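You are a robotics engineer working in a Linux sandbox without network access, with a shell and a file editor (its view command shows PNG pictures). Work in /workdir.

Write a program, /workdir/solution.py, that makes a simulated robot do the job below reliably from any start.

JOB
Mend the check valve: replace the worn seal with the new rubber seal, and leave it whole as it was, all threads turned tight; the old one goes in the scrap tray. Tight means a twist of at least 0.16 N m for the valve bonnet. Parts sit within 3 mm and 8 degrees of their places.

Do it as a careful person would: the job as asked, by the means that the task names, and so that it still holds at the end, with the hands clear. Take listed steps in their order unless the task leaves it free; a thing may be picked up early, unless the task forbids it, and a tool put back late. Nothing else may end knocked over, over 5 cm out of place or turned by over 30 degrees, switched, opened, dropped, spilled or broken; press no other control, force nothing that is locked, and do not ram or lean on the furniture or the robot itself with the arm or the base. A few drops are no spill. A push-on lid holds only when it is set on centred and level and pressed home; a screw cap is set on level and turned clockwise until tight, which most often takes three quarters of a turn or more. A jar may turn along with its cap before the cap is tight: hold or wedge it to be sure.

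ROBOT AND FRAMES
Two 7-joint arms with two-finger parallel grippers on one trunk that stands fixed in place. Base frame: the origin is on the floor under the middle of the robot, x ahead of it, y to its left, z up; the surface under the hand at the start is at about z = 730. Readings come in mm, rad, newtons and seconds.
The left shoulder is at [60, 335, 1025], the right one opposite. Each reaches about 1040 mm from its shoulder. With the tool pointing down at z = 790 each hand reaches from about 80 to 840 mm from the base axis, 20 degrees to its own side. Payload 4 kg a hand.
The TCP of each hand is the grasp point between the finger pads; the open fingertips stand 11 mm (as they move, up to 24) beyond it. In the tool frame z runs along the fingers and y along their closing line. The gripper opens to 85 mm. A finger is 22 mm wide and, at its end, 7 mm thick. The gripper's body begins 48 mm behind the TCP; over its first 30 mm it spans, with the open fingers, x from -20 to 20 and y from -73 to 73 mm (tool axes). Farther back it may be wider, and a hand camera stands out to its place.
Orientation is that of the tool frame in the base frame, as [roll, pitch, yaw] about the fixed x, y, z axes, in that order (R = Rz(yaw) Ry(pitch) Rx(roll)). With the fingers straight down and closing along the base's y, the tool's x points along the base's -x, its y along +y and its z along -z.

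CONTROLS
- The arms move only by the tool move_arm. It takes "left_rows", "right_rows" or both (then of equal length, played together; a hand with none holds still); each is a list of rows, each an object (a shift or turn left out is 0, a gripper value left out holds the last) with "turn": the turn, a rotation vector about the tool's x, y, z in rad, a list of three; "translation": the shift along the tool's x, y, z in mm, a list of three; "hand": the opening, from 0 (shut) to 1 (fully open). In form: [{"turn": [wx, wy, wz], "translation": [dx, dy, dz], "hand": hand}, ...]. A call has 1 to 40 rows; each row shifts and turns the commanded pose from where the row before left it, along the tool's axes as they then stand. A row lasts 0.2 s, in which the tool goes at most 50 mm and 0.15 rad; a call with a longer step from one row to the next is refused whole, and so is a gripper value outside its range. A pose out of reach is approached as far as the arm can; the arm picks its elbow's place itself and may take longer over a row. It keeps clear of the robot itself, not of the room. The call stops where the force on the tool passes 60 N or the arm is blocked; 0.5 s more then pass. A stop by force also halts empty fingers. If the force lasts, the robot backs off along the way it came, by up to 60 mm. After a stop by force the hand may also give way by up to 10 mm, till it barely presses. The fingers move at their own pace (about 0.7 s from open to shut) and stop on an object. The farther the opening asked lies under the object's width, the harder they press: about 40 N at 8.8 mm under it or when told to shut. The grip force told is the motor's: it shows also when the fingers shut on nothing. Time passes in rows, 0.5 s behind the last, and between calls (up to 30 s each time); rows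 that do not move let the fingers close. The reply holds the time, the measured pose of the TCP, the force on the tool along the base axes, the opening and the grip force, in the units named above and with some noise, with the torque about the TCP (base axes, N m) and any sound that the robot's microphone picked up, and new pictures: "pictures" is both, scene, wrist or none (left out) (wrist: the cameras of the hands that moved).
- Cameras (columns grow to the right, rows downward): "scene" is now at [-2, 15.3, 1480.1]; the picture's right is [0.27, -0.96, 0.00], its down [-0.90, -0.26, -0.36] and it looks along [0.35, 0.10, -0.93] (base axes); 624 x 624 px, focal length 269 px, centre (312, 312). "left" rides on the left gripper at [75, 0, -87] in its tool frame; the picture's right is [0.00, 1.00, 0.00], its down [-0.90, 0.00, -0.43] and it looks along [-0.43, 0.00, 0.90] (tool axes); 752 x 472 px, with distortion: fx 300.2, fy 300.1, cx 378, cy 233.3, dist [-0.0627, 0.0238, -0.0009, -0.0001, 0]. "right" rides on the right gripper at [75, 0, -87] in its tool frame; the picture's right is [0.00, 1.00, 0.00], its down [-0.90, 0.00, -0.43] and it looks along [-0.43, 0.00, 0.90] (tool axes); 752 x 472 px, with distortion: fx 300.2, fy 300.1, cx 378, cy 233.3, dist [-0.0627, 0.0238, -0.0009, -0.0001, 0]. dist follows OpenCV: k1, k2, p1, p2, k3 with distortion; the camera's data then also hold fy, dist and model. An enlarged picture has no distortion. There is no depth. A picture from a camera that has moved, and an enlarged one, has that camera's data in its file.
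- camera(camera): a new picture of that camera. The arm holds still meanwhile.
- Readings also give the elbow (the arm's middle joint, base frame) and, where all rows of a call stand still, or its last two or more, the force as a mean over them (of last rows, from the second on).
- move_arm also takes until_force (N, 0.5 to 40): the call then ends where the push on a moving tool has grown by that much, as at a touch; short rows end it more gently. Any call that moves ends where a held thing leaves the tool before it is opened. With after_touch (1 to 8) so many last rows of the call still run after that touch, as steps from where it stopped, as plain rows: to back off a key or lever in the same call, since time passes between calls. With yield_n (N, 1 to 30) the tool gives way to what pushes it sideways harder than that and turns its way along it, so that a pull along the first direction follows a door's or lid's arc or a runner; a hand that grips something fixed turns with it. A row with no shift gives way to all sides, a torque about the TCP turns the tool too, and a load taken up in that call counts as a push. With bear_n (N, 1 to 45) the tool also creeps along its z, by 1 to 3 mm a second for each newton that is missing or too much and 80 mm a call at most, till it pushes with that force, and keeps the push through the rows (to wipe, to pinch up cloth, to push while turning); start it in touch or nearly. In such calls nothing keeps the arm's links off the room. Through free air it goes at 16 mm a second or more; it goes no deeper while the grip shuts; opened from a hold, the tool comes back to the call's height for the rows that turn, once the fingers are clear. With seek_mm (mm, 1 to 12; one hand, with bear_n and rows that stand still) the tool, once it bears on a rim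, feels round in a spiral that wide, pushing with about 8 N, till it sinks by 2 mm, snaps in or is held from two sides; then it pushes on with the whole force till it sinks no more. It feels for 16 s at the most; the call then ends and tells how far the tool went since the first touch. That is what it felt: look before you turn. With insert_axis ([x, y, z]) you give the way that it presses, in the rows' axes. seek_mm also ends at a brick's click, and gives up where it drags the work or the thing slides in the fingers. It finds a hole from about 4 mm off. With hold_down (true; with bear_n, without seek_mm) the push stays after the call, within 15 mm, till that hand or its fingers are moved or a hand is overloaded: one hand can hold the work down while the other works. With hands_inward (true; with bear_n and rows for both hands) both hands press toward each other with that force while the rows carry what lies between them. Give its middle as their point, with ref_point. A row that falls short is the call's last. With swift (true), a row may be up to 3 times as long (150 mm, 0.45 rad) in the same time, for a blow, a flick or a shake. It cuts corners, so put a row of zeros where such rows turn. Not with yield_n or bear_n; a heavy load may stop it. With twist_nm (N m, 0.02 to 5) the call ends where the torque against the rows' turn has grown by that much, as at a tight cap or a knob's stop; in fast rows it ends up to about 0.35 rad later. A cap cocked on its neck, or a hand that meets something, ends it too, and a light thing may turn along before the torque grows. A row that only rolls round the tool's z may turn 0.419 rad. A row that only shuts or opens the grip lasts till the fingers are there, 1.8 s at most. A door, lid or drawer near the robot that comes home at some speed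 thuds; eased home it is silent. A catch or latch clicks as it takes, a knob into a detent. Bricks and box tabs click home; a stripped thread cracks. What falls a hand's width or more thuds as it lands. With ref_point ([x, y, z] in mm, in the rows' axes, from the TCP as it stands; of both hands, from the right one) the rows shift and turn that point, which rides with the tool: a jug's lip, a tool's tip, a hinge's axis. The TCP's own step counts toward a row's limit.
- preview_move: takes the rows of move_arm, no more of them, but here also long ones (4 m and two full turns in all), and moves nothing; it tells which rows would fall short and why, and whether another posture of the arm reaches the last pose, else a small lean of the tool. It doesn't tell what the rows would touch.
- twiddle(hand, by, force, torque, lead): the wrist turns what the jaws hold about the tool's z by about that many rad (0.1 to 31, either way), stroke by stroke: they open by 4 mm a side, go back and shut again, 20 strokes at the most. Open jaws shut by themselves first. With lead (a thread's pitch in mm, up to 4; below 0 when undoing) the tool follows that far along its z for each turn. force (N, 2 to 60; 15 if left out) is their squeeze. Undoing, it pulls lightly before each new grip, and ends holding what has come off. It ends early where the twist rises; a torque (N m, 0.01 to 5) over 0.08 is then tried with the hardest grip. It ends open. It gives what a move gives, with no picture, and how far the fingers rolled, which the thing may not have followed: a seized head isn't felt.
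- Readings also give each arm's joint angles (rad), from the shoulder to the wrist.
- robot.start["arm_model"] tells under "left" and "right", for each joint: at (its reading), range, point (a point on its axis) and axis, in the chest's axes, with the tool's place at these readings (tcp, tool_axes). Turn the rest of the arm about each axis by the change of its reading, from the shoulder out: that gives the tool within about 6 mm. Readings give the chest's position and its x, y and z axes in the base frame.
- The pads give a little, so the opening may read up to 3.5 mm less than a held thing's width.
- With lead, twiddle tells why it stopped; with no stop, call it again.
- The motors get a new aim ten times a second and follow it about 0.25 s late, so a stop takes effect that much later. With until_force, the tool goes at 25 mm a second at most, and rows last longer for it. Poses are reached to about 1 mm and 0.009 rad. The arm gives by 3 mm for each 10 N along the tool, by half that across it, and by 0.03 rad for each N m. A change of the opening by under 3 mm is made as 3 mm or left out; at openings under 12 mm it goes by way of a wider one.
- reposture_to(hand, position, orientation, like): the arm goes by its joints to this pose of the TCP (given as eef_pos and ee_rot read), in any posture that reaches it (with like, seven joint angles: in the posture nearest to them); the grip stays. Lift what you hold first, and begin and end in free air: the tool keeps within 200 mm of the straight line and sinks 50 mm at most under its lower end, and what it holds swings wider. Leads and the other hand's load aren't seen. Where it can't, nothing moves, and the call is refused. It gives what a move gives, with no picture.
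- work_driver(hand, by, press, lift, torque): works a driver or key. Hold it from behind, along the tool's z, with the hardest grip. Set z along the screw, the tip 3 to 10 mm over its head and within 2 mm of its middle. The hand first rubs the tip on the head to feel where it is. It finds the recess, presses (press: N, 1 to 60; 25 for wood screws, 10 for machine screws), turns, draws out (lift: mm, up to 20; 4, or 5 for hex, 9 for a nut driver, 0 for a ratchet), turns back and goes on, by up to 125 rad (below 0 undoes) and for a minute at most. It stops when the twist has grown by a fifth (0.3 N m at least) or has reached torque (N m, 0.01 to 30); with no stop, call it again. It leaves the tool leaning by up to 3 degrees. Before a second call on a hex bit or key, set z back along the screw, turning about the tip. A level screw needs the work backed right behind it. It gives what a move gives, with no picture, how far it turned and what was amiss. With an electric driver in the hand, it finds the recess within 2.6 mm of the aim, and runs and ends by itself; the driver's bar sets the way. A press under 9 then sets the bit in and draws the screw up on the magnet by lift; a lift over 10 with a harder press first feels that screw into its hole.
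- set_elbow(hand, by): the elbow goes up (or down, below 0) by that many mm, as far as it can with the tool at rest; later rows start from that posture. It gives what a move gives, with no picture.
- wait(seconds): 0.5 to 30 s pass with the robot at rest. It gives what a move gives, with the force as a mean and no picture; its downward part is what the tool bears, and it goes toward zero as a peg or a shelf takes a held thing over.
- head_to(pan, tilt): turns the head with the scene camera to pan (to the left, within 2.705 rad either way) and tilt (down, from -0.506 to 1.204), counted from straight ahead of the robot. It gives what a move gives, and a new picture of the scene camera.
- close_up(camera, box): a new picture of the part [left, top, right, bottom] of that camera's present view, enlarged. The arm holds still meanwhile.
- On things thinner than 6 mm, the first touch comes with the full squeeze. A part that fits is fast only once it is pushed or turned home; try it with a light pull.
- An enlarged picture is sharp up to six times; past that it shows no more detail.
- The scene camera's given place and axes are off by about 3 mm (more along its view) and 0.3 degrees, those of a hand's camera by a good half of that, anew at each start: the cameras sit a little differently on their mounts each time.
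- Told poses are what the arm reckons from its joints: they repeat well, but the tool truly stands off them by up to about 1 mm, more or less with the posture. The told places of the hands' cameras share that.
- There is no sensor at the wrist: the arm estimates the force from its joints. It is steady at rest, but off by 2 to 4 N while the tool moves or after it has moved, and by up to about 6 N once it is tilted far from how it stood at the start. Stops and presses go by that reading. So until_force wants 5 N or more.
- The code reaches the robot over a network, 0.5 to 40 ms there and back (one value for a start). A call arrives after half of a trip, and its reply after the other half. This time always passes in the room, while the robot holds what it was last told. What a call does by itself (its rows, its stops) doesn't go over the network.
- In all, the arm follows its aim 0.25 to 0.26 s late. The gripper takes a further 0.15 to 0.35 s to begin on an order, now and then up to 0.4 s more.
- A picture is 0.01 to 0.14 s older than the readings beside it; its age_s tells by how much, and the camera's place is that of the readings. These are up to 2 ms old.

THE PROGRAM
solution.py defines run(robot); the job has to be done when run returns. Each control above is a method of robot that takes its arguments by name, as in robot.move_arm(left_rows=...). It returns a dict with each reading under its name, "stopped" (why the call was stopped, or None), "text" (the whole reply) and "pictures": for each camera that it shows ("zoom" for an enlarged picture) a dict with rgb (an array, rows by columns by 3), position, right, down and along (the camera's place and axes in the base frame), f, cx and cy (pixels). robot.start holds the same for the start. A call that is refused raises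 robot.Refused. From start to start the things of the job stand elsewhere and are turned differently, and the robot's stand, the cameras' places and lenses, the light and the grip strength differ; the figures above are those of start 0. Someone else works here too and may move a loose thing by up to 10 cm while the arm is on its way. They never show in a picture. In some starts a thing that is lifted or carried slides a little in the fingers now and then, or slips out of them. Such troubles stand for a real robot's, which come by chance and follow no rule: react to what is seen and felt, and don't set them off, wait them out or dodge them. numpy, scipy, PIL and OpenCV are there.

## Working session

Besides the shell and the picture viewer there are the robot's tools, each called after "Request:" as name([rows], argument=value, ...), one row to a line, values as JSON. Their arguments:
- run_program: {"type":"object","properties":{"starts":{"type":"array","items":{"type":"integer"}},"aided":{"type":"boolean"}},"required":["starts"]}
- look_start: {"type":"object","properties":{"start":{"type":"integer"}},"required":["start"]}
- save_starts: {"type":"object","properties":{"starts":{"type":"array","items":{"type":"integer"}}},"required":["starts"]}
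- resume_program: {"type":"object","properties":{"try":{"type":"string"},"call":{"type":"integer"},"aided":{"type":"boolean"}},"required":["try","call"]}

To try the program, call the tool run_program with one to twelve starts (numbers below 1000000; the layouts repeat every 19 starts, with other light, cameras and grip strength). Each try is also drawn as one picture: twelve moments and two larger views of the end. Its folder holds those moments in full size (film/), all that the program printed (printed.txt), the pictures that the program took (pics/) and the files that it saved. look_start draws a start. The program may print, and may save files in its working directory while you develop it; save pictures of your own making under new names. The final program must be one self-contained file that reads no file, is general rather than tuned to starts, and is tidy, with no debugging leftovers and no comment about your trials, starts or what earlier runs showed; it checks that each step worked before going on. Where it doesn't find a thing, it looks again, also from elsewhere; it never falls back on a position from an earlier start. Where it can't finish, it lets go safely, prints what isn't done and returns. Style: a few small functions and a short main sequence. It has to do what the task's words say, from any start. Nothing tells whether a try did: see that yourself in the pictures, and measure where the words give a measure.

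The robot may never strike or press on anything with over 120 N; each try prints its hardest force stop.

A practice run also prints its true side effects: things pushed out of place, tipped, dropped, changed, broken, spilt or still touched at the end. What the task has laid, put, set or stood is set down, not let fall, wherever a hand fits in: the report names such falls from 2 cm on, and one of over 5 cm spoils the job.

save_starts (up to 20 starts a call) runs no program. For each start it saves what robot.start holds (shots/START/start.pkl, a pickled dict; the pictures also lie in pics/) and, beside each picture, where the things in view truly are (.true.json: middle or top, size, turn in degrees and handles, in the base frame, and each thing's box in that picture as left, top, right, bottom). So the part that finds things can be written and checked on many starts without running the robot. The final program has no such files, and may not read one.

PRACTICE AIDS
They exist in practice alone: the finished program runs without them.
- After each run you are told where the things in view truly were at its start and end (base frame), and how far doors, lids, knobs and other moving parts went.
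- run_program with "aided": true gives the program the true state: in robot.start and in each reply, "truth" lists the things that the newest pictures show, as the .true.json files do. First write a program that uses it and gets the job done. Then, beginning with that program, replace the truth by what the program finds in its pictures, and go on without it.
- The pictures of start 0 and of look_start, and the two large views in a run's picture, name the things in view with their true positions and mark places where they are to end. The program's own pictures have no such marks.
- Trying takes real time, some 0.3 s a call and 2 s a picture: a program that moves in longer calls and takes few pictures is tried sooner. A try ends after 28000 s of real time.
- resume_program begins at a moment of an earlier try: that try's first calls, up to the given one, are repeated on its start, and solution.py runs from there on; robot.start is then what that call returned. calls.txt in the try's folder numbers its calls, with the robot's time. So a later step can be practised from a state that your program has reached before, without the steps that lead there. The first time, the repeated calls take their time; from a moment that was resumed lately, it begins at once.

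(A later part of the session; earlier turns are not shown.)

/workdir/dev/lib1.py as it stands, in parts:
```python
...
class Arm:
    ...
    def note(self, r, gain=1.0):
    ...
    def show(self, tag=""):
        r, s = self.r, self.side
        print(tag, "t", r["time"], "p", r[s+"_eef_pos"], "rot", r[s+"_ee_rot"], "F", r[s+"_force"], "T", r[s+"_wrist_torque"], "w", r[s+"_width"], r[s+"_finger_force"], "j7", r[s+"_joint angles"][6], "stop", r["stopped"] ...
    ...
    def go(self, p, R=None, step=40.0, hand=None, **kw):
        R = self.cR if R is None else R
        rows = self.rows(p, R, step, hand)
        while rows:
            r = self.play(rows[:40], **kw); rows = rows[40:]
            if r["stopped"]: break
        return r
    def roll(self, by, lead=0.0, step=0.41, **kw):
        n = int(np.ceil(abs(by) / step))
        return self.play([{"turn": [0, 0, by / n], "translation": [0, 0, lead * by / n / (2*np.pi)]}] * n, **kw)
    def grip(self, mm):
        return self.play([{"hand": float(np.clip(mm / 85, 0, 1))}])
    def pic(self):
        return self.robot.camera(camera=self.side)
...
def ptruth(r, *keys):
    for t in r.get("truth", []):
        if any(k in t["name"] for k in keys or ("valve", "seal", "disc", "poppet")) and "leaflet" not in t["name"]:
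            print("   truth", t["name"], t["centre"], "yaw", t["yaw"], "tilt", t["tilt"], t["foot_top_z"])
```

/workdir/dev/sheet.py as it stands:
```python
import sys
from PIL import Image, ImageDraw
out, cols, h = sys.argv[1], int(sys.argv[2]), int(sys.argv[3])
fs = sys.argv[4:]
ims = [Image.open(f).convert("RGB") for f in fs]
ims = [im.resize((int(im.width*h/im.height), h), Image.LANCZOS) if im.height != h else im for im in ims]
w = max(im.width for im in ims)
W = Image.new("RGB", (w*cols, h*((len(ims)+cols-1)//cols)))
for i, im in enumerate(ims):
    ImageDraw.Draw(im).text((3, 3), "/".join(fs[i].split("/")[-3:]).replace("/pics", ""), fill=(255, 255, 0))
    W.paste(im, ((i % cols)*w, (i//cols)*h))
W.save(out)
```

```bash
cd /workdir; ls; ls dev runs; cat dev/lib1.py; cat dev/cam.py
```

```text
dev
pics
runs
shots
solution.py
start0
dev:
cam.py
e1.py
e10.py
e11.py
e2.py
e3.py
e4.py
e5.py
e6.py
e7.py
e8.py
e9.py
lib0.py
lib1.py
sheet.py

runs:
002_start1
003_start1
004_start1
005_start1
006_start1
007_start1
008_start1
009_start1
010_start1
011_start1
012_start1
013_start1
014_start7
import numpy as np, cv2, pickle
from scipy.spatial.transform import Rotation as Rot

DOWN = np.diag([-1.0, 1.0, -1.0])
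def down(yaw=0.0, lean=0.0):
    return Rot.from_euler("z", yaw).as_matrix() @ Rot.from_euler("y", -lean).as_matrix() @ DOWN

class Arm:
    def __init__(self, robot, side):
        self.robot, self.side = robot, side
        self.cp, self.cR = np.zeros(3), DOWN
        self.note(robot.start, 1)
    def note(self, r, gain=1.0):
        s = self.side
        self.r = r
        self.p = np.array(r[s + "_eef_pos"], float)
        self.R = Rot.from_euler("xyz", r[s + "_ee_rot"]).as_matrix()
        self.width = r[s + "_width"]
        self.cp = self.cp + gain * (self.p - self.cp)
        self.cR = self.cR @ Rot.from_rotvec(gain * Rot.from_matrix(self.cR.T @ self.R).as_rotvec()).as_matrix()
        return r
    def show(self, tag=""):
        r, s = self.r, self.side
        print(tag, "t", r["time"], "p", r[s+"_eef_pos"], "rot", r[s+"_ee_rot"], "F", r[s+"_force"], "T", r[s+"_wrist_torque"], "w", r[s+"_width"], r[s+"_finger_force"], "j7", r[s+"_joint angles"][6], "stop", r["stopped"], [l for l in r["text"].split("\n") if not l.startswith(("left","right","time","chest","head","stopped"))])
    def rows(self, p, R, step=40.0, hand=None):
        p = np.array(p, float)
        w = Rot.from_matrix(self.cR.T @ R).as_rotvec()
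        n = int(max(1, np.ceil(np.linalg.norm(p - self.cp) / step), np.ceil(np.linalg.norm(w) / 0.14)))
        out = []
        for i in range(n):
            Ri = self.cR @ Rot.from_rotvec(w * i / n).as_matrix()
            row = {"translation": (Ri.T @ (p - self.cp) / n).tolist(), "turn": (w / n).tolist()}
            if hand is not None: row["hand"] = hand
            out.append(row)
        return out
    def play(self, rows, **kw):
        r = self.robot.move_arm(**{self.side + "_rows": rows}, **kw)
        for row in rows:
            self.cp = self.cp + self.cR @ np.array(row.get("translation", [0, 0, 0]), float)
            self.cR = self.cR @ Rot.from_rotvec(row.get("turn", [0, 0, 0])).as_matrix()
        return self.note(r, 1.0 if r["stopped"] or "bear_n" in kw else 0.2)
    def go(self, p, R=None, step=40.0, hand=None, **kw):
        R = self.cR if R is None else R
        rows = self.rows(p, R, step, hand)
        while rows:
            r = self.play(rows[:40], **kw); rows = rows[40:]
            if r["stopped"]: break
        return r
    def roll(self, by, lead=0.0, step=0.41, **kw):
        n = int(np.ceil(abs(by) / step))
        return self.play([{"turn": [0, 0, by / n], "translation": [0, 0, lead * by / n / (2*np.pi)]}] * n, **kw)
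    def grip(self, mm):
        return self.play([{"hand": float(np.clip(mm / 85, 0, 1))}])
    def pic(self):
        return self.robot.camera(camera=self.side)
    def zoom(self, point, half=60):
        c = self.p + self.R @ np.array([75, 0, -87.0])
        d = self.R.T @ (np.array(point) - c)
        z = d @ [-0.43, 0, 0.903]
        u, v = 378 + 300 * d[1] / z, 233 + 300 * (d @ [-0.903, 0, -0.43]) / z
        u = np.clip(u, half, 752 - half); v = np.clip(v, half, 472 - half)
        return self.robot.close_up(camera=self.side, box=[int(u-half), int(v-half), int(u+half), int(v+half)])

def truth(r):
    return {t["name"]: t for t in r.get("truth", [])}
def ptruth(r, *keys):
    for t in r.get("truth", []):
        if any(k in t["name"] for k in keys or ("valve", "seal", "disc", "poppet")) and "leaflet" not in t["name"]:
            print("   truth", t["name"], t["centre"], "yaw", t["yaw"], "tilt", t["tilt"], t["foot_top_z"])
import json, numpy as np, cv2
from PIL import Image
def load(path):
    c = json.load(open(path.replace(".png", ".json")))
    for k in ("position", "right", "down", "along", "dist"):
        if k in c: c[k] = np.array(c[k], float)
    c["rgb"] = np.array(Image.open(path).convert("RGB"))
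    return c
def proj(c, P):
    d = np.asarray(P, float) - c["position"]
    z = d @ c["along"]; x = d @ c["right"] / z; y = d @ c["down"] / z
    if "dist" in c:
        k1, k2, p1, p2, k3 = c["dist"]; r2 = x*x + y*y; g = 1 + r2*(k1 + r2*(k2 + r2*k3))
        x, y = x*g + 2*p1*x*y + p2*(r2 + 2*x*x), y*g + p1*(r2 + 2*y*y) + 2*p2*x*y
    return np.stack([c["cx"] + c["f"]*x, c["cy"] + c.get("fy", c["f"])*y], -1)
def top(c, xy, z, half, res):
    g = np.arange(-half, half + 1e-6, res)
    Y, X = np.meshgrid(g + xy[1], g + xy[0])
    uv = proj(c, np.stack([X, Y, np.full_like(X, z)], -1)).astype(np.float32)
    return cv2.remap(c["rgb"], uv[..., 0], uv[..., 1], cv2.INTER_LINEAR)
def side(c, xy, z0, z1, half, res):
    Y, Z = np.meshgrid(np.arange(-half, half + 1e-6, res) + xy[1], np.arange(z1, z0, -res))
    uv = proj(c, np.stack([np.full_like(Y, xy[0]), Y, Z], -1)).astype(np.float32)
    return cv2.remap(c["rgb"], uv[..., 0], uv[..., 1], cv2.INTER_LINEAR)
def rings(im, half, res, radii):
    im = im.copy(); c = int(round(half/res))
    for r in radii: cv2.circle(im, (c*16, c*16), int(r/res*16), (255, 0, 255) if r % 10 == 0 else (0, 255, 255), 1, cv2.LINE_AA, 4)
    return im
```

```bash
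cd /workdir; cat dev/e11.py; cat runs/014_start7/printed.txt | head -120; ls runs/014_start7/pics
```

```text
def run(robot):
    L, A = Arm(robot, "left"), Arm(robot, "right")
    V = np.array(truth(robot.start)["valve bonnet"]["centre"]) * [1, 1, 0]
    def log(tag):
        A.show(tag); ptruth(A.r, "bonnet")
    L.go([300, 540, 1120], down()); L.show("left")
    A.note(robot.reposture_to(hand="right", position=[400, -60, 1080], orientation=[np.pi, 0, np.pi], like=[0.3, 0.4, -0.5, 1.45, 0.2, 1.35, 2.3])); log("survey"); print(A.r["text"])
    A.pic()
    print(robot.preview_move(right_rows=[{"turn": [0, 0, -2.0]}]))
    print(robot.preview_move(right_rows=[{"turn": [0, 0, 1.0]}]))
    A.go(V + [0, 0, 905], down())
    for k in range(3):
        if k: A.roll(2.1)
        log("look")
        A.zoom(V + [0, 0, 865], 70)
    A.go(V + [0, 0, 832], step=25); log("down")
    A.grip(0); log("grip")
    for k in range(4):
        A.roll(-0.02); log("break")
    total = 0.08
    for k in range(5):
        by = 2.7 - A.r["right_joint angles"][6]
        A.roll(-by, lead=2.3); total += by; log("stroke %.2f" % total)
        if k >= 2:
            z = A.cp.copy()
            A.go(z + [0, 0, 8], step=3, until_force=12); log("pull")
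            if not A.r["stopped"]: break
            A.go(z)
        A.grip(70)
        A.roll(A.r["right_joint angles"][6] + 2.7); A.show("back")
        A.grip(0); log("grip")
    A.go(A.cp + [0, 0, 20]); log("off")
    A.go(A.cp - [0, 0, 40], step=3, until_force=10); log("on")
    total = 0
    for k in range(3):
        A.grip(70)
        A.roll(A.r["right_joint angles"][6] - 2.7); A.show("back")
        A.grip(0); log("grip")
        by = 2.7 + A.r["right_joint angles"][6]
        A.roll(by, bear_n=6, twist_nm=0.4); total += by; log("stroke %.2f" % total)
left t 6.0 p [299.8, 539.7, 1119.8] rot [3.142, 0.002, 3.141] F [-1.6, -0.3, -0.7] T [-0.12, -0.26, 0.13] w 85.1 0.1 j7 3.026 stop None []
survey t 21.0 p [400.2, -59.6, 1080.1] rot [-3.138, 0.0, -3.141] F [-1.4, -1.5, -0.8] T [0.05, -0.3, -0.1] w 85.1 0.0 j7 2.311 stop None []
   truth valve bonnet [410.0, -100.0, 827.0] yaw -90.0 tilt 0 [786.0, 867.0]
time: 21.0
left_eef_pos: [299.8, 539.7, 1119.8]
left_ee_rot: [3.142, 0.002, 3.141]
left_force: [-1.0, 0.3, 0.7]
left_wrist_torque: [-0.18, -0.23, 0.09]
left_width: 85.1
left_finger_force: 0.0
left_joint angles: [-1.766, 0.674, -1.95, 1.587, 0.637, 1.787, 3.026]
left_elbow: [-3.9, 579.9, 1356.9]
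right_eef_pos: [400.2, -59.6, 1080.1]
right_ee_rot: [-3.138, 0.0, -3.141]
right_force: [-1.4, -1.5, -0.8]
right_wrist_torque: [0.05, -0.3, -0.1]
right_width: 85.1
right_finger_force: 0.0
right_joint angles: [0.307, 0.344, -0.531, 1.379, 0.175, 1.468, 2.311]
right_elbow: [193.9, -294.0, 1421.9]
chest position: [-0.1, 0.0, 1024.8]
chest axes: [[1.0, 0.0, 0.0], [0.0, 1.0, 0.0], [0.0, 0.0, 1.0]]
head pan, tilt: [-0.283, 1.038]
{'stopped': None, 'text': 'right hand would fall short: row 1 (row 1: joint 6, 7 at its end (1 is at the shoulder); short by 2.0 mm and 0.419 rad; another posture of the arm reaches the last pose)', 'right hand would fall short': 'row 1 (row 1: joint 6, 7 at its end (1 is at the shoulder); short by 2.0 mm and 0.419 rad; another posture of the arm reaches the last pose)', 'truth': [{'name': 'rubber seal', 'centre': [389.0, -348.0, 734.0], 'size': [42.0, 42.0, 9.0], 'yaw': -2.0, 'tilt': 0, 'foot_top_z': [730.0, 739.0]}, {'name': 'valve spring', 'centre': [410.0, -100.0, 830.0], 'size': [23.0, 23.0, 28.0], 'yaw': -90.0, 'tilt': 0, 'foot_top_z': [816.0, 844.0]}, {'name': 'valve bonnet', 'centre': [410.0, -100.0, 827.0], 'size': [59.0, 59.0, 81.0], 'yaw': -90.0, 'tilt': 0, 'foot_top_z': [786.0, 867.0]}, {'name': 'scrap', 'top': [400.0, 100.0, 734.0], 'size': [124.0, 94.0], 'yaw': -90.0}, {'name': 'check valve leaflet', 'centre': [635.0, -47.0, 863.0], 'size': [420.0, 193.0, 265.0], 'yaw': -87.0, 'tilt': 0, 'foot_top_z': [730.0, 995.0]}, {'name': 'scrap tray', 'centre': [400.0, 100.0, 744.0], 'size': [130.0, 100.0, 28.0], 'yaw': -90.0, 'tilt': 0, 'foot_top_z': [730.0, 758.0]}], 'pictures': {}}
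{'stopped': None, 'text': 'every row is in reach', 'every row is in reach': '', 'truth': [{'name': 'rubber seal', 'centre': [389.0, -348.0, 734.0], 'size': [42.0, 42.0, 9.0], 'yaw': -2.0, 'tilt': 0, 'foot_top_z': [730.0, 739.0]}, {'name': 'valve spring', 'centre': [410.0, -100.0, 830.0], 'size': [23.0, 23.0, 28.0], 'yaw': -90.0, 'tilt': 0, 'foot_top_z': [816.0, 844.0]}, {'name': 'valve bonnet', 'centre': [410.0, -100.0, 827.0], 'size': [59.0, 59.0, 81.0], 'yaw': -90.0, 'tilt': 0, 'foot_top_z': [786.0, 867.0]}, {'name': 'scrap', 'top': [400.0, 100.0, 734.0], 'size': [124.0, 94.0], 'yaw': -90.0}, {'name': 'check valve leaflet', 'centre': [635.0, -47.0, 863.0], 'size': [420.0, 193.0, 265.0], 'yaw': -87.0, 'tilt': 0, 'foot_top_z': [730.0, 995.0]}, {'name': 'scrap tray', 'centre': [400.0, 100.0, 744.0], 'size': [130.0, 100.0, 28.0], 'yaw': -90.0, 'tilt': 0, 'foot_top_z': [730.0, 758.0]}], 'pictures': {}}
look t 22.6 p [409.1, -100.1, 904.7] rot [3.14, -0.002, 3.141] F [-1.5, 0.7, -1.3] T [-0.12, -0.24, 0.0] w 85.1 0.1 j7 2.307 stop None []
   truth valve bonnet [410.0, -100.0, 827.0] yaw -90.0 tilt 0 [786.0, 867.0]
look t 24.6 p [409.6, -98.8, 905.4] rot [-3.138, -0.004, 1.04] F [-1.7, 0.4, 0.4] T [-0.19, -0.24, -0.02] w 85.1 0.1 j7 1.072 stop None []
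   truth valve bonnet [410.0, -100.0, 827.0] yaw -90.0 tilt 0 [786.0, 867.0]
look t 27.1 p [410.6, -100.0, 905.1] rot [3.141, 0.0, -1.063] F [-0.3, -1.1, -0.7] T [-0.03, 0.11, -0.1] w 85.1 0.1 j7 -0.625 stop None []
   truth valve bonnet [410.0, -100.0, 827.0] yaw -90.0 tilt 0 [786.0, 867.0]
down t 28.2 p [410.5, -100.4, 831.7] rot [3.137, 0.005, -1.059] F [-0.2, 0.5, -0.6] T [-0.1, -0.1, 0.15] w 85.1 0.0 j7 -0.552 stop None []
   truth valve bonnet [410.0, -100.0, 827.0] yaw -90.0 tilt 0 [786.0, 867.0]
grip t 30.1 p [410.2, -100.3, 831.9] rot [-3.14, 0.002, -1.06] F [-1.8, -0.4, 0.7] T [0.01, -0.29, 0.07] w 58.1 22.3 j7 -0.552 stop None []
   truth valve bonnet [410.0, -100.0, 827.0] yaw -90.0 tilt 0 [786.0, 867.0]
break t 30.8 p [410.2, -100.5, 831.9] rot [3.141, 0.0, -1.045] F [-0.4, -1.2, 0.6] T [0.11, -0.08, -0.02] w 58.1 23.0 j7 -0.539 stop None []
   truth valve bonnet [410.0, -100.0, 827.0] yaw -90.0 tilt 0 [786.0, 867.0]
break t 31.5 p [410.3, -100.6, 831.9] rot [3.141, 0.0, -1.019] F [-1.3, -0.8, 0.6] T [0.1, -0.22, -0.05] w 58.1 22.2 j7 -0.515 stop None []
   truth valve bonnet [410.0, -100.0, 827.0] yaw -90.0 tilt 0 [786.0, 867.0]
break t 32.3 p [410.3, -100.6, 831.9] rot [3.142, 0.0, -1.005] F [-0.1, -1.1, -0.3] T [0.11, 0.0, -0.07] w 57.7 21.6 j7 -0.501 stop None []
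   truth valve bonnet [410.0, -100.0, 827.0] yaw -90.0 tilt 0 [786.0, 867.0]
break t 33.0 p [410.4, -100.6, 832.0] rot [3.142, 0.0, -0.983] F [-2.1, 0.1, 0.0] T [-0.03, -0.18, -0.08] w 57.7 22.3 j7 -0.482 stop None []
   truth valve bonnet [410.0, -100.0, 827.0] yaw -90.0 tilt 0 [786.0, 867.0]
stroke 3.26 t 35.7 p [409.6, -99.7, 832.9] rot [3.136, 0.0, 2.204] F [-1.9, -0.5, -0.6] T [0.23, -0.24, 0.09] w 57.7 21.7 j7 1.126 stop None []
   truth valve bonnet [410.0, -100.0, 828.0] yaw 92.0 tilt 0 [787.0, 868.0]
back t 40.3 p [410.6, -99.2, 834.0] rot [-3.14, 0.007, -1.635] F [0.3, -1.4, -0.3] T [-0.03, 0.11, 0.09] w 70.3 0.0 j7 -1.34 stop None []
grip t 42.1 p [410.3, -99.8, 832.9] rot [3.14, 0.007, -1.63] F [-1.0, -0.8, -0.6] T [-0.09, -0.23, -0.03] w 58.5 22.4 j7 -1.335 stop None []
   truth valve bonnet [410.0, -100.0, 828.0] yaw 92.0 tilt 0 [787.0, 868.0]
stroke 7.30 t 45.5 p [410.2, -100.2, 834.3] rot [3.136, 0.0, 2.412] F [-2.1, -0.6, -2.2] T [0.19, -0.06, 0.12] w 58.1 22.3 j7 0.935 stop None []
   truth valve bonnet [410.0, -100.0, 829.0] yaw -35.0 tilt 0 [789.0, 870.0]
back t 49.9 p [410.5, -99.3, 834.1] rot [-3.138, 0.0, -1.228] F [-0.7, -0.6, -0.9] T [0.06, 0.18, 0.07] w 69.9 0.0 j7 -0.843 stop None []
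grip t 51.8 p [410.0, -99.6, 834.1] rot [-3.138, 0.002, -1.228] F [-0.7, 0.2, -1.6] T [-0.03, -0.02, 0.07] w 57.7 23.8 j7 -0.845 stop None []
   truth valve bonnet [410.0, -100.0, 829.0] yaw -35.0 tilt 0 [789.0, 870.0]
stroke 10.84 t 54.6 p [410.1, -100.1, 834.8] rot [3.138, 0.002, 2.321] F [-1.4, 0.1, -0.9] T [-0.03, 0.23, -0.11] w 57.7 23.0 j7 0.855 stop None []
   truth valve bonnet [410.0, -100.0, 830.0] yaw 167.0 tilt 0 [790.0, 871.0]
pull t 55.8 p [410.2, -100.1, 834.9] rot [3.14, -0.002, 2.318] F [-0.6, -0.6, -1.2] T [0.18, 0.14, -0.11] w 57.7 22.5 j7 0.86 stop stopped in row 3 (right hand): the force on the tool changed by as much as was asked; the commanded pose now lies on the row's line, as far along as the tool got []
   truth valve bonnet [410.0, -100.0, 830.0] yaw 166.0 tilt 0 [790.0, 871.0]
back t 60.7 p [410.4, -98.7, 835.5] rot [-3.138, 0.007, -1.237] F [-0.3, -1.0, -1.0] T [0.08, -0.02, -0.02] w 70.3 0.0 j7 -0.85 stop None []
grip t 62.3 p [409.8, -99.4, 835.7] rot [-3.14, 0.007, -1.241] F [0.4, 0.5, 0.3] T [-0.16, -0.07, -0.13] w 57.7 22.4 j7 -0.853 stop None []
   truth valve bonnet [410.0, -100.0, 830.0] yaw 166.0 tilt 0 [790.0, 871.0]
stroke 14.39 t 65.2 p [410.3, -100.1, 836.4] rot [3.138, 0.002, 2.321] F [-3.8, -1.7, -0.8] T [-0.02, 0.07, -0.2] w 57.7 22.8 j7 0.86 stop None []
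   truth valve bonnet [410.0, -100.0, 832.0] yaw 9.0 tilt 0 [791.0, 872.0]
pull t 66.4 p [410.2, -100.3, 837.0] rot [-3.141, 0.002, 2.312] F [-1.9, -1.1, -1.7] T [-0.16, 0.28, -0.23] w 57.7 22.6 j7 0.859 stop stopped in row 3 (right hand): the force on the tool changed by as much as was asked; the commanded pose now lies on the row's line, as far along as the tool got []
   truth valve bonnet [410.0, -100.0, 832.0] yaw 9.0 tilt 0 [791.0, 872.0]
back t 71.7 p [410.3, -98.6, 836.7] rot [-3.138, 0.001, -1.25] F [-1.0, -0.4, -0.9] T [0.02, 0.01, 0.17] w 70.3 0.1 j7 -0.867 stop None []
grip t 73.6 p [409.7, -99.1, 836.3] rot [-3.138, 0.001, -1.25] F [0.1, -0.5, -0.6] T [-0.03, 0.39, 0.21] w 57.7 23.1 j7 -0.866 stop None []
   truth valve bonnet [410.0, -100.0, 832.0] yaw 9.0 tilt 0 [791.0, 872.0]
stroke 17.96 t 76.4 p [410.5, -100.6, 837.0] rot [3.135, 0.002, 2.323] F [-3.3, -4.0, -0.4] T [-0.07, 0.05, 0.05] w 57.7 21.9 j7 0.862 stop None []
   truth valve bonnet [410.0, -100.0, 833.0] yaw -148.0 tilt 0 [793.0, 874.0]
pull t 77.6 p [410.5, -100.5, 837.9] rot [3.141, 0.002, 2.324] F [-2.9, -3.2, -0.6] T [-0.06, 0.17, 0.04] w 57.7 22.6 j7 0.871 stop stopped in row 3 (right hand): the force on the tool changed by as much as was asked; the commanded pose now lies on the row's line, as far along as the tool got []
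   truth valve bonnet [410.0, -100.0, 833.0] yaw -148.0 tilt 0 [793.0, 874.0]
back t 82.9 p [409.7, -97.8, 838.0] rot [-3.138, 0.004, -1.257] F [0.2, -1.4, 0.2] T [0.16, 0.06, 0.05] w 70.3 0.0 j7 -0.874 stop None []
grip t 84.7 p [409.6, -98.7, 837.1] rot [-3.14, 0.002, -1.257] F [-1.0, -1.6, 0.8] T [-0.16, -0.12, 0.04] w 58.1 23.1 j7 -0.873 stop None []
   truth valve bonnet [410.0, -100.0, 833.0] yaw -148.0 tilt 0 [793.0, 874.0]
off t 85.4 p [409.4, -98.2, 848.9] rot [-3.134, 0.004, -1.255] F [4.0, 0.7, -21.8] T [0.06, 0.05, -0.17] w 57.7 21.4 j7 -0.89 stop None []
   truth valve bonnet [410.0, -100.0, 833.0] yaw -151.0 tilt 0 [793.0, 874.0]
on t 87.1 p [409.5, -98.0, 850.0] rot [-3.14, 0.005, -1.256] F [-1.2, -0.9, -1.1] T [0.13, 0.03, -0.1] w 57.7 21.8 j7 -0.895 stop stopped in row 5 (right hand): the force on the tool changed by as much as was asked; the commanded pose now lies on the row's line, as far along as the tool got []
   truth valve bonnet [410.0, -100.0, 833.0] yaw -151.0 tilt 0 [793.0, 874.0]
back t 91.2 p [410.9, -98.7, 850.8] rot [3.136, -0.005, 2.349] F [-0.5, 0.1, -1.0] T [-0.16, 0.04, -0.03] w 70.3 0.0 j7 0.913 stop None []
grip t 92.9 p [409.2, -99.1, 850.4] rot [3.14, -0.007, 2.342] F [-3.7, -0.8, -0.3] T [-0.04, -0.04, -0.06] w 58.1 23.0 j7 0.906 stop None []
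   truth valve bonnet [410.0, -100.0, 833.0] yaw -151.0 tilt 0 [793.0, 874.0]
stroke 3.61 t 100.0 p [410.5, -101.6, 847.3] rot [-3.14, -0.005, -1.265] F [0.4, -6.5, 3.9] T [-0.1, 0.01, 0.15] w 57.7 22.0 j7 -1.969 stop None []
   truth valve bonnet [410.0, -100.0, 832.0] yaw 6.0 tilt 0 [791.0, 872.0]
back t 106.0 p [409.9, -98.9, 845.6] rot [3.135, 0.004, -2.875] F [-0.1, -0.4, -0.7] T [0.05, 0.17, 0.01] w 70.3 0.1 j7 1.789 stop None []
grip t 107.8 p [410.0, -99.9, 845.6] rot [-3.14, 0.004, -2.876] F [2.2, -3.6, -1.4] T [0.04, 0.35, 0.04] w 58.1 23.2 j7 1.785 stop None []
   truth valve bonnet [410.0, -100.0, 832.0] yaw 6.0 tilt 0 [791.0, 872.0]
stroke 8.09 t 115.0 p [410.2, -100.2, 842.7] rot [3.142, -0.003, -1.073] F [-0.8, -4.8, 4.9] T [-0.12, 0.04, 0.04] w 57.7 21.9 j7 -1.897 stop None []
   truth valve bonnet [410.0, -100.0, 830.0] yaw 108.0 tilt 0 [790.0, 871.0]
back t 121.5 p [410.2, -98.3, 840.9] rot [3.135, 0.001, -2.761] F [-0.1, 1.8, -0.1] T [-0.36, 0.0, -0.04] w 70.3 0.1 j7 1.915 stop None []
grip t 123.3 p [410.9, -99.6, 840.8] rot [3.141, 0.002, -2.766] F [1.7, -4.0, 1.8] T [0.13, 0.16, -0.03] w 58.5 22.9 j7 1.909 stop None []
   truth valve bonnet [410.0, -100.0, 830.0] yaw 107.0 tilt 0 [790.0, 871.0]
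stroke 12.70 t 131.8 p [409.9, -99.7, 838.4] rot [-3.141, 0.003, -1.087] F [-3.3, -3.1, 7.1] T [-0.1, -0.08, 0.02] w 58.5 22.4 j7 -1.854 stop None []
   truth valve bonnet [410.0, -100.0, 828.0] yaw -157.0 tilt 0 [788.0, 869.0]
000_left.json
000_left.png
000_right.json
000_right.png
000_scene.json
000_scene.png
005_right.json
005_right.png
009_zoom.json
009_zoom.png
011_zoom.json
011_zoom.png
014_zoom.json
014_zoom.png
```

```bash
cd /workdir; python3 dev/sheet.py /tmp/a.png 2 560 runs/014_start7/pics/005_right.png runs/014_start7/pics/009_zoom.png runs/014_start7/pics/011_zoom.png runs/014_start7/pics/014_zoom.png; cat runs/014_start7/pics/009_zoom.json; tail -5 runs/014_start7/calls.txt; ls runs/009_start1/pics runs/007_start1/pics
```

```text
{"position": [335.1, -99.9, 993.3], "right": [-0.0001, 1.0, 0.0033], "down": [0.9039, -0.0013, 0.4277], "along": [0.4277, 0.003, -0.9039], "f": 1001.7, "cx": 375.9, "cy": 141.8, "age_s": 0.029}53 115.0 s move_arm
54 117.0 s move_arm
55 121.5 s move_arm
56 123.3 s move_arm
57 131.8 s move_arm
runs/007_start1/pics:
051_zoom.json
051_zoom.png
054_right.json
054_right.png
055_zoom.json
055_zoom.png
062_right.json
062_right.png
063_zoom.json
063_zoom.png
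073_zoom.json
073_zoom.png
075_zoom.json
075_zoom.png
077_zoom.json
077_zoom.png
079_zoom.json
079_zoom.png
081_zoom.json
081_zoom.png
084_right.json
084_right.png
085_zoom.json
085_zoom.png
092_right.json
092_right.png
094_zoom.json
094_zoom.png
097_zoom.json
097_zoom.png

runs/009_start1/pics:
100_zoom.json
100_zoom.png
104_right.json
104_right.png
109_zoom.json
109_zoom.png
114_zoom.json
114_zoom.png
118_zoom.json
118_zoom.png
132_zoom.json
132_zoom.png
135_right.json
135_right.png
143_zoom.json
143_zoom.png
146_right.json
146_right.png
```

View /tmp/a.png

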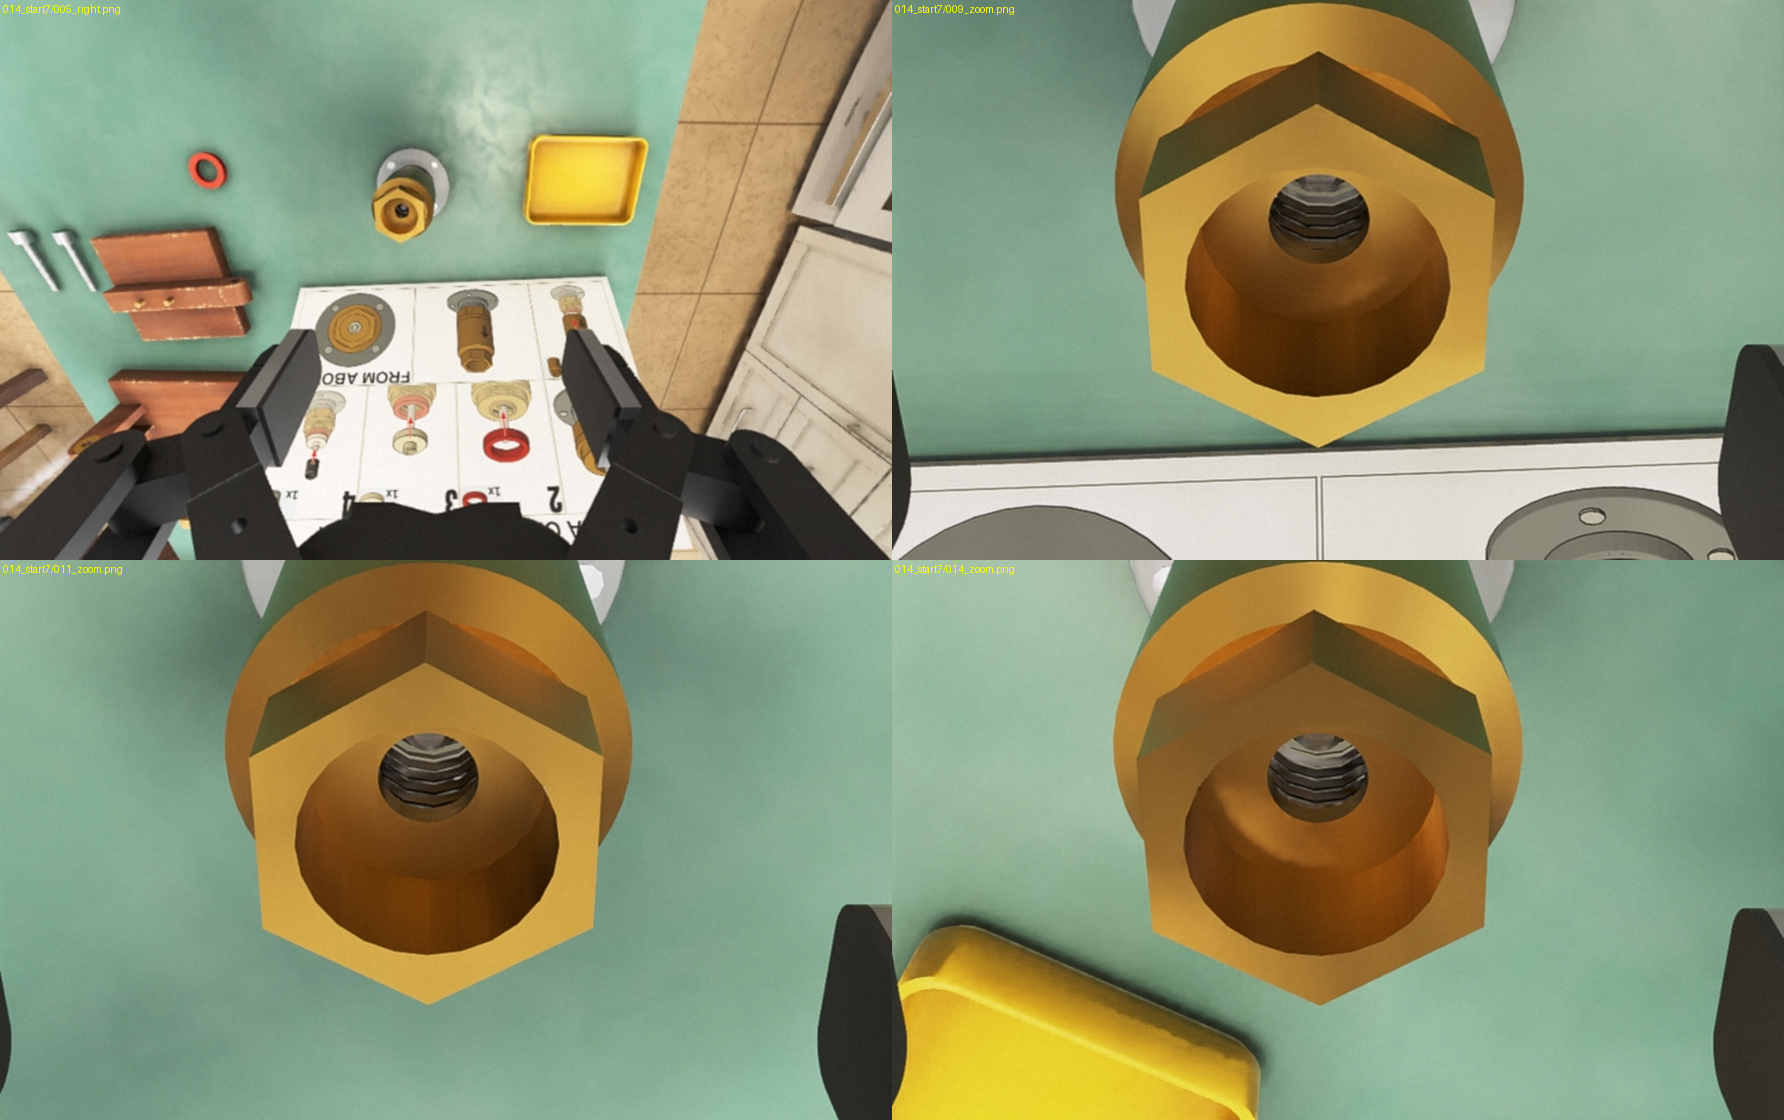

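```bash
cd /workdir/dev; cat > e12.py <<'EOF'
def run(robot):
    A = Arm(robot, "right")
    def log(tag):
        A.show(tag); ptruth(A.r, "bonnet")
    V = np.array([410, -100.0, 0])
    log("start"); print(A.r["text"])
    A.pic()
    for k in range(3):
        A.grip(70)
        A.roll(-4.4); A.show("back")
        A.go(V + [0, 0, 834]); log("centre")
        A.grip(0); log("grip")
        A.roll(4.4, lead=2.3, twist_nm=0.35); log("stroke")
        print(A.r["text"])
        if A.r["stopped"]: break
    A.note(robot.wait(seconds=1)); log("wait")
    A.grip(70); log("open")
    A.roll(-1.0); log("back")
    A.grip(0); log("grip")
    for k in range(10):
        A.roll(0.015); log("creep")
    A.grip(70); log("open")
    A.note(robot.twiddle(hand="right", by=1.0, force=20, torque=0.4)); log("twiddle")
    print(A.r["text"])
EOF
cat lib1.py e12.py > ../solution.py
```

```text
(no output)
```

Request:
resume_program(try="runs/014_start7", call=57, aided=true)

```text
start 7: the program ran to its end; ended at 182 s after 27 calls; force stops 0; side effects: none; picture: runs/015_start7/film.png
truly, at the start (base frame, mm): rubber seal middle [389.0, -348.0, 734.0], turned -2.0 degrees; valve spring middle [410.0, -100.0, 830.0], turned -90.0 degrees; valve bonnet middle [410.0, -100.0, 827.0], turned -90.0 degrees; scrap top [400.0, 100.0, 734.0], turned -90.0 degrees; check valve leaflet middle [635.0, -47.0, 863.0], turned -87.0 degrees; scrap tray middle [400.0, 100.0, 744.0], turned -90.0 degrees; press lid middle [544.0, -416.0, 759.0], turned 4.0 degrees; hinge pin middle [510.0, -565.0, 737.0], turned 103.0 degrees; hinge pin middle [510.0, -620.0, 737.0], turned 103.0 degrees
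truly, at the end (base frame, mm): rubber seal middle [389.0, -348.0, 734.0], turned -2.0 degrees; valve spring middle [410.0, -100.0, 830.0], turned -90.0 degrees; valve bonnet middle [410.0, -100.0, 827.0], turned -90.0 degrees; scrap top [400.0, 100.0, 734.0], turned -90.0 degrees; scrap tray middle [400.0, 100.0, 744.0], turned -90.0 degrees; check valve leaflet middle [635.0, -47.0, 863.0], turned -87.0 degrees; press lid middle [544.0, -416.0, 759.0], turned 4.0 degrees
64.4 p [409.5, -100.3, 833.4] rot [3.14, 0.0, -2.573] F [3.9, -1.0, 2.9] T [-0.02, 0.21, 0.23] w 58.5 23.0 j7 2.082 stop None []
   truth valve bonnet [410.0, -100.0, 827.0] yaw -81.0 tilt 0 [786.0, 867.0]
creep t 165.1 p [409.5, -100.3, 833.4] rot [3.14, -0.002, -2.59] F [3.1, -1.6, 2.9] T [-0.07, 0.04, 0.38] w 58.5 22.5 j7 2.066 stop None []
   truth valve bonnet [410.0, -100.0, 827.0] yaw -82.0 tilt 0 [786.0, 867.0]
creep t 166.0 p [409.5, -100.3, 833.4] rot [3.14, -0.003, -2.606] F [1.9, -3.3, 3.3] T [0.25, -0.12, 0.29] w 58.5 22.9 j7 2.054 stop None []
   truth valve bonnet [410.0, -100.0, 827.0] yaw -83.0 tilt 0 [786.0, 867.0]
creep t 166.7 p [409.5, -100.3, 833.3] rot [3.14, -0.002, -2.622] F [2.8, -3.0, 2.6] T [0.14, -0.03, 0.32] w 58.5 22.8 j7 2.037 stop None []
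   truth valve bonnet [410.0, -100.0, 827.0] yaw -84.0 tilt 0 [786.0, 867.0]
creep t 167.4 p [409.4, -100.3, 833.3] rot [3.14, -0.002, -2.634] F [2.1, -1.7, 3.8] T [0.14, -0.09, 0.23] w 58.5 23.1 j7 2.026 stop None []
   truth valve bonnet [410.0, -100.0, 827.0] yaw -84.0 tilt 0 [786.0, 867.0]
open t 169.0 p [409.4, -100.3, 833.3] rot [3.14, -0.002, -2.634] F [-1.0, 0.0, 0.5] T [-0.07, -0.14, 0.08] w 70.3 0.0 j7 2.026 stop None []
   truth valve bonnet [410.0, -100.0, 827.0] yaw -84.0 tilt 0 [786.0, 867.0]
twiddle t 182.3 p [409.2, -100.1, 833.3] rot [3.14, -0.009, -2.951] F [-0.3, -0.3, -0.4] T [-0.07, 0.06, -0.04] w 73.3 0.0 j7 1.747 stop the twist at the wrist rose to the torque asked for ['fingers rolled: 0.209', 'strokes: 2']
   truth valve bonnet [410.0, -100.0, 827.0] yaw -90.0 tilt 0 [786.0, 867.0]
time: 182.3
left_eef_pos: [300.0, 539.5, 1119.9]
left_ee_rot: [3.142, 0.002, 3.141]
left_force: [-1.6, 0.2, 0.6]
left_mean force: [-1.43, -0.02, 0.68]
left_wrist_torque: [-0.15, -0.21, -0.02]
left_width: 85.1
left_finger_force: 0.1
left_joint angles: [-1.765, 0.674, -1.95, 1.587, 0.637, 1.789, 3.025]
left_elbow: [-4.0, 581.1, 1357.0]
right_eef_pos: [409.2, -100.1, 833.3]
right_ee_rot: [3.14, -0.009, -2.951]
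right_force: [-0.3, -0.3, -0.4]
right_mean force: [-0.6, -0.36, -0.39]
right_wrist_torque: [-0.07, 0.06, -0.04]
right_width: 73.3
right_finger_force: 0.0
right_joint angles: [-0.168, 1.073, -1.382, 1.871, 1.122, 1.267, 1.747]
right_elbow: [420.0, -402.1, 1231.0]
chest position: [-0.1, 0.0, 1024.8]
chest axes: [[1.0, 0.0, 0.0], [0.0, 1.0, 0.0], [0.0, 0.0, 1.0]]
head pan, tilt: [-0.283, 1.038]
fingers rolled: 0.209
strokes: 2
stopped: the twist at the wrist rose to the torque asked for
```

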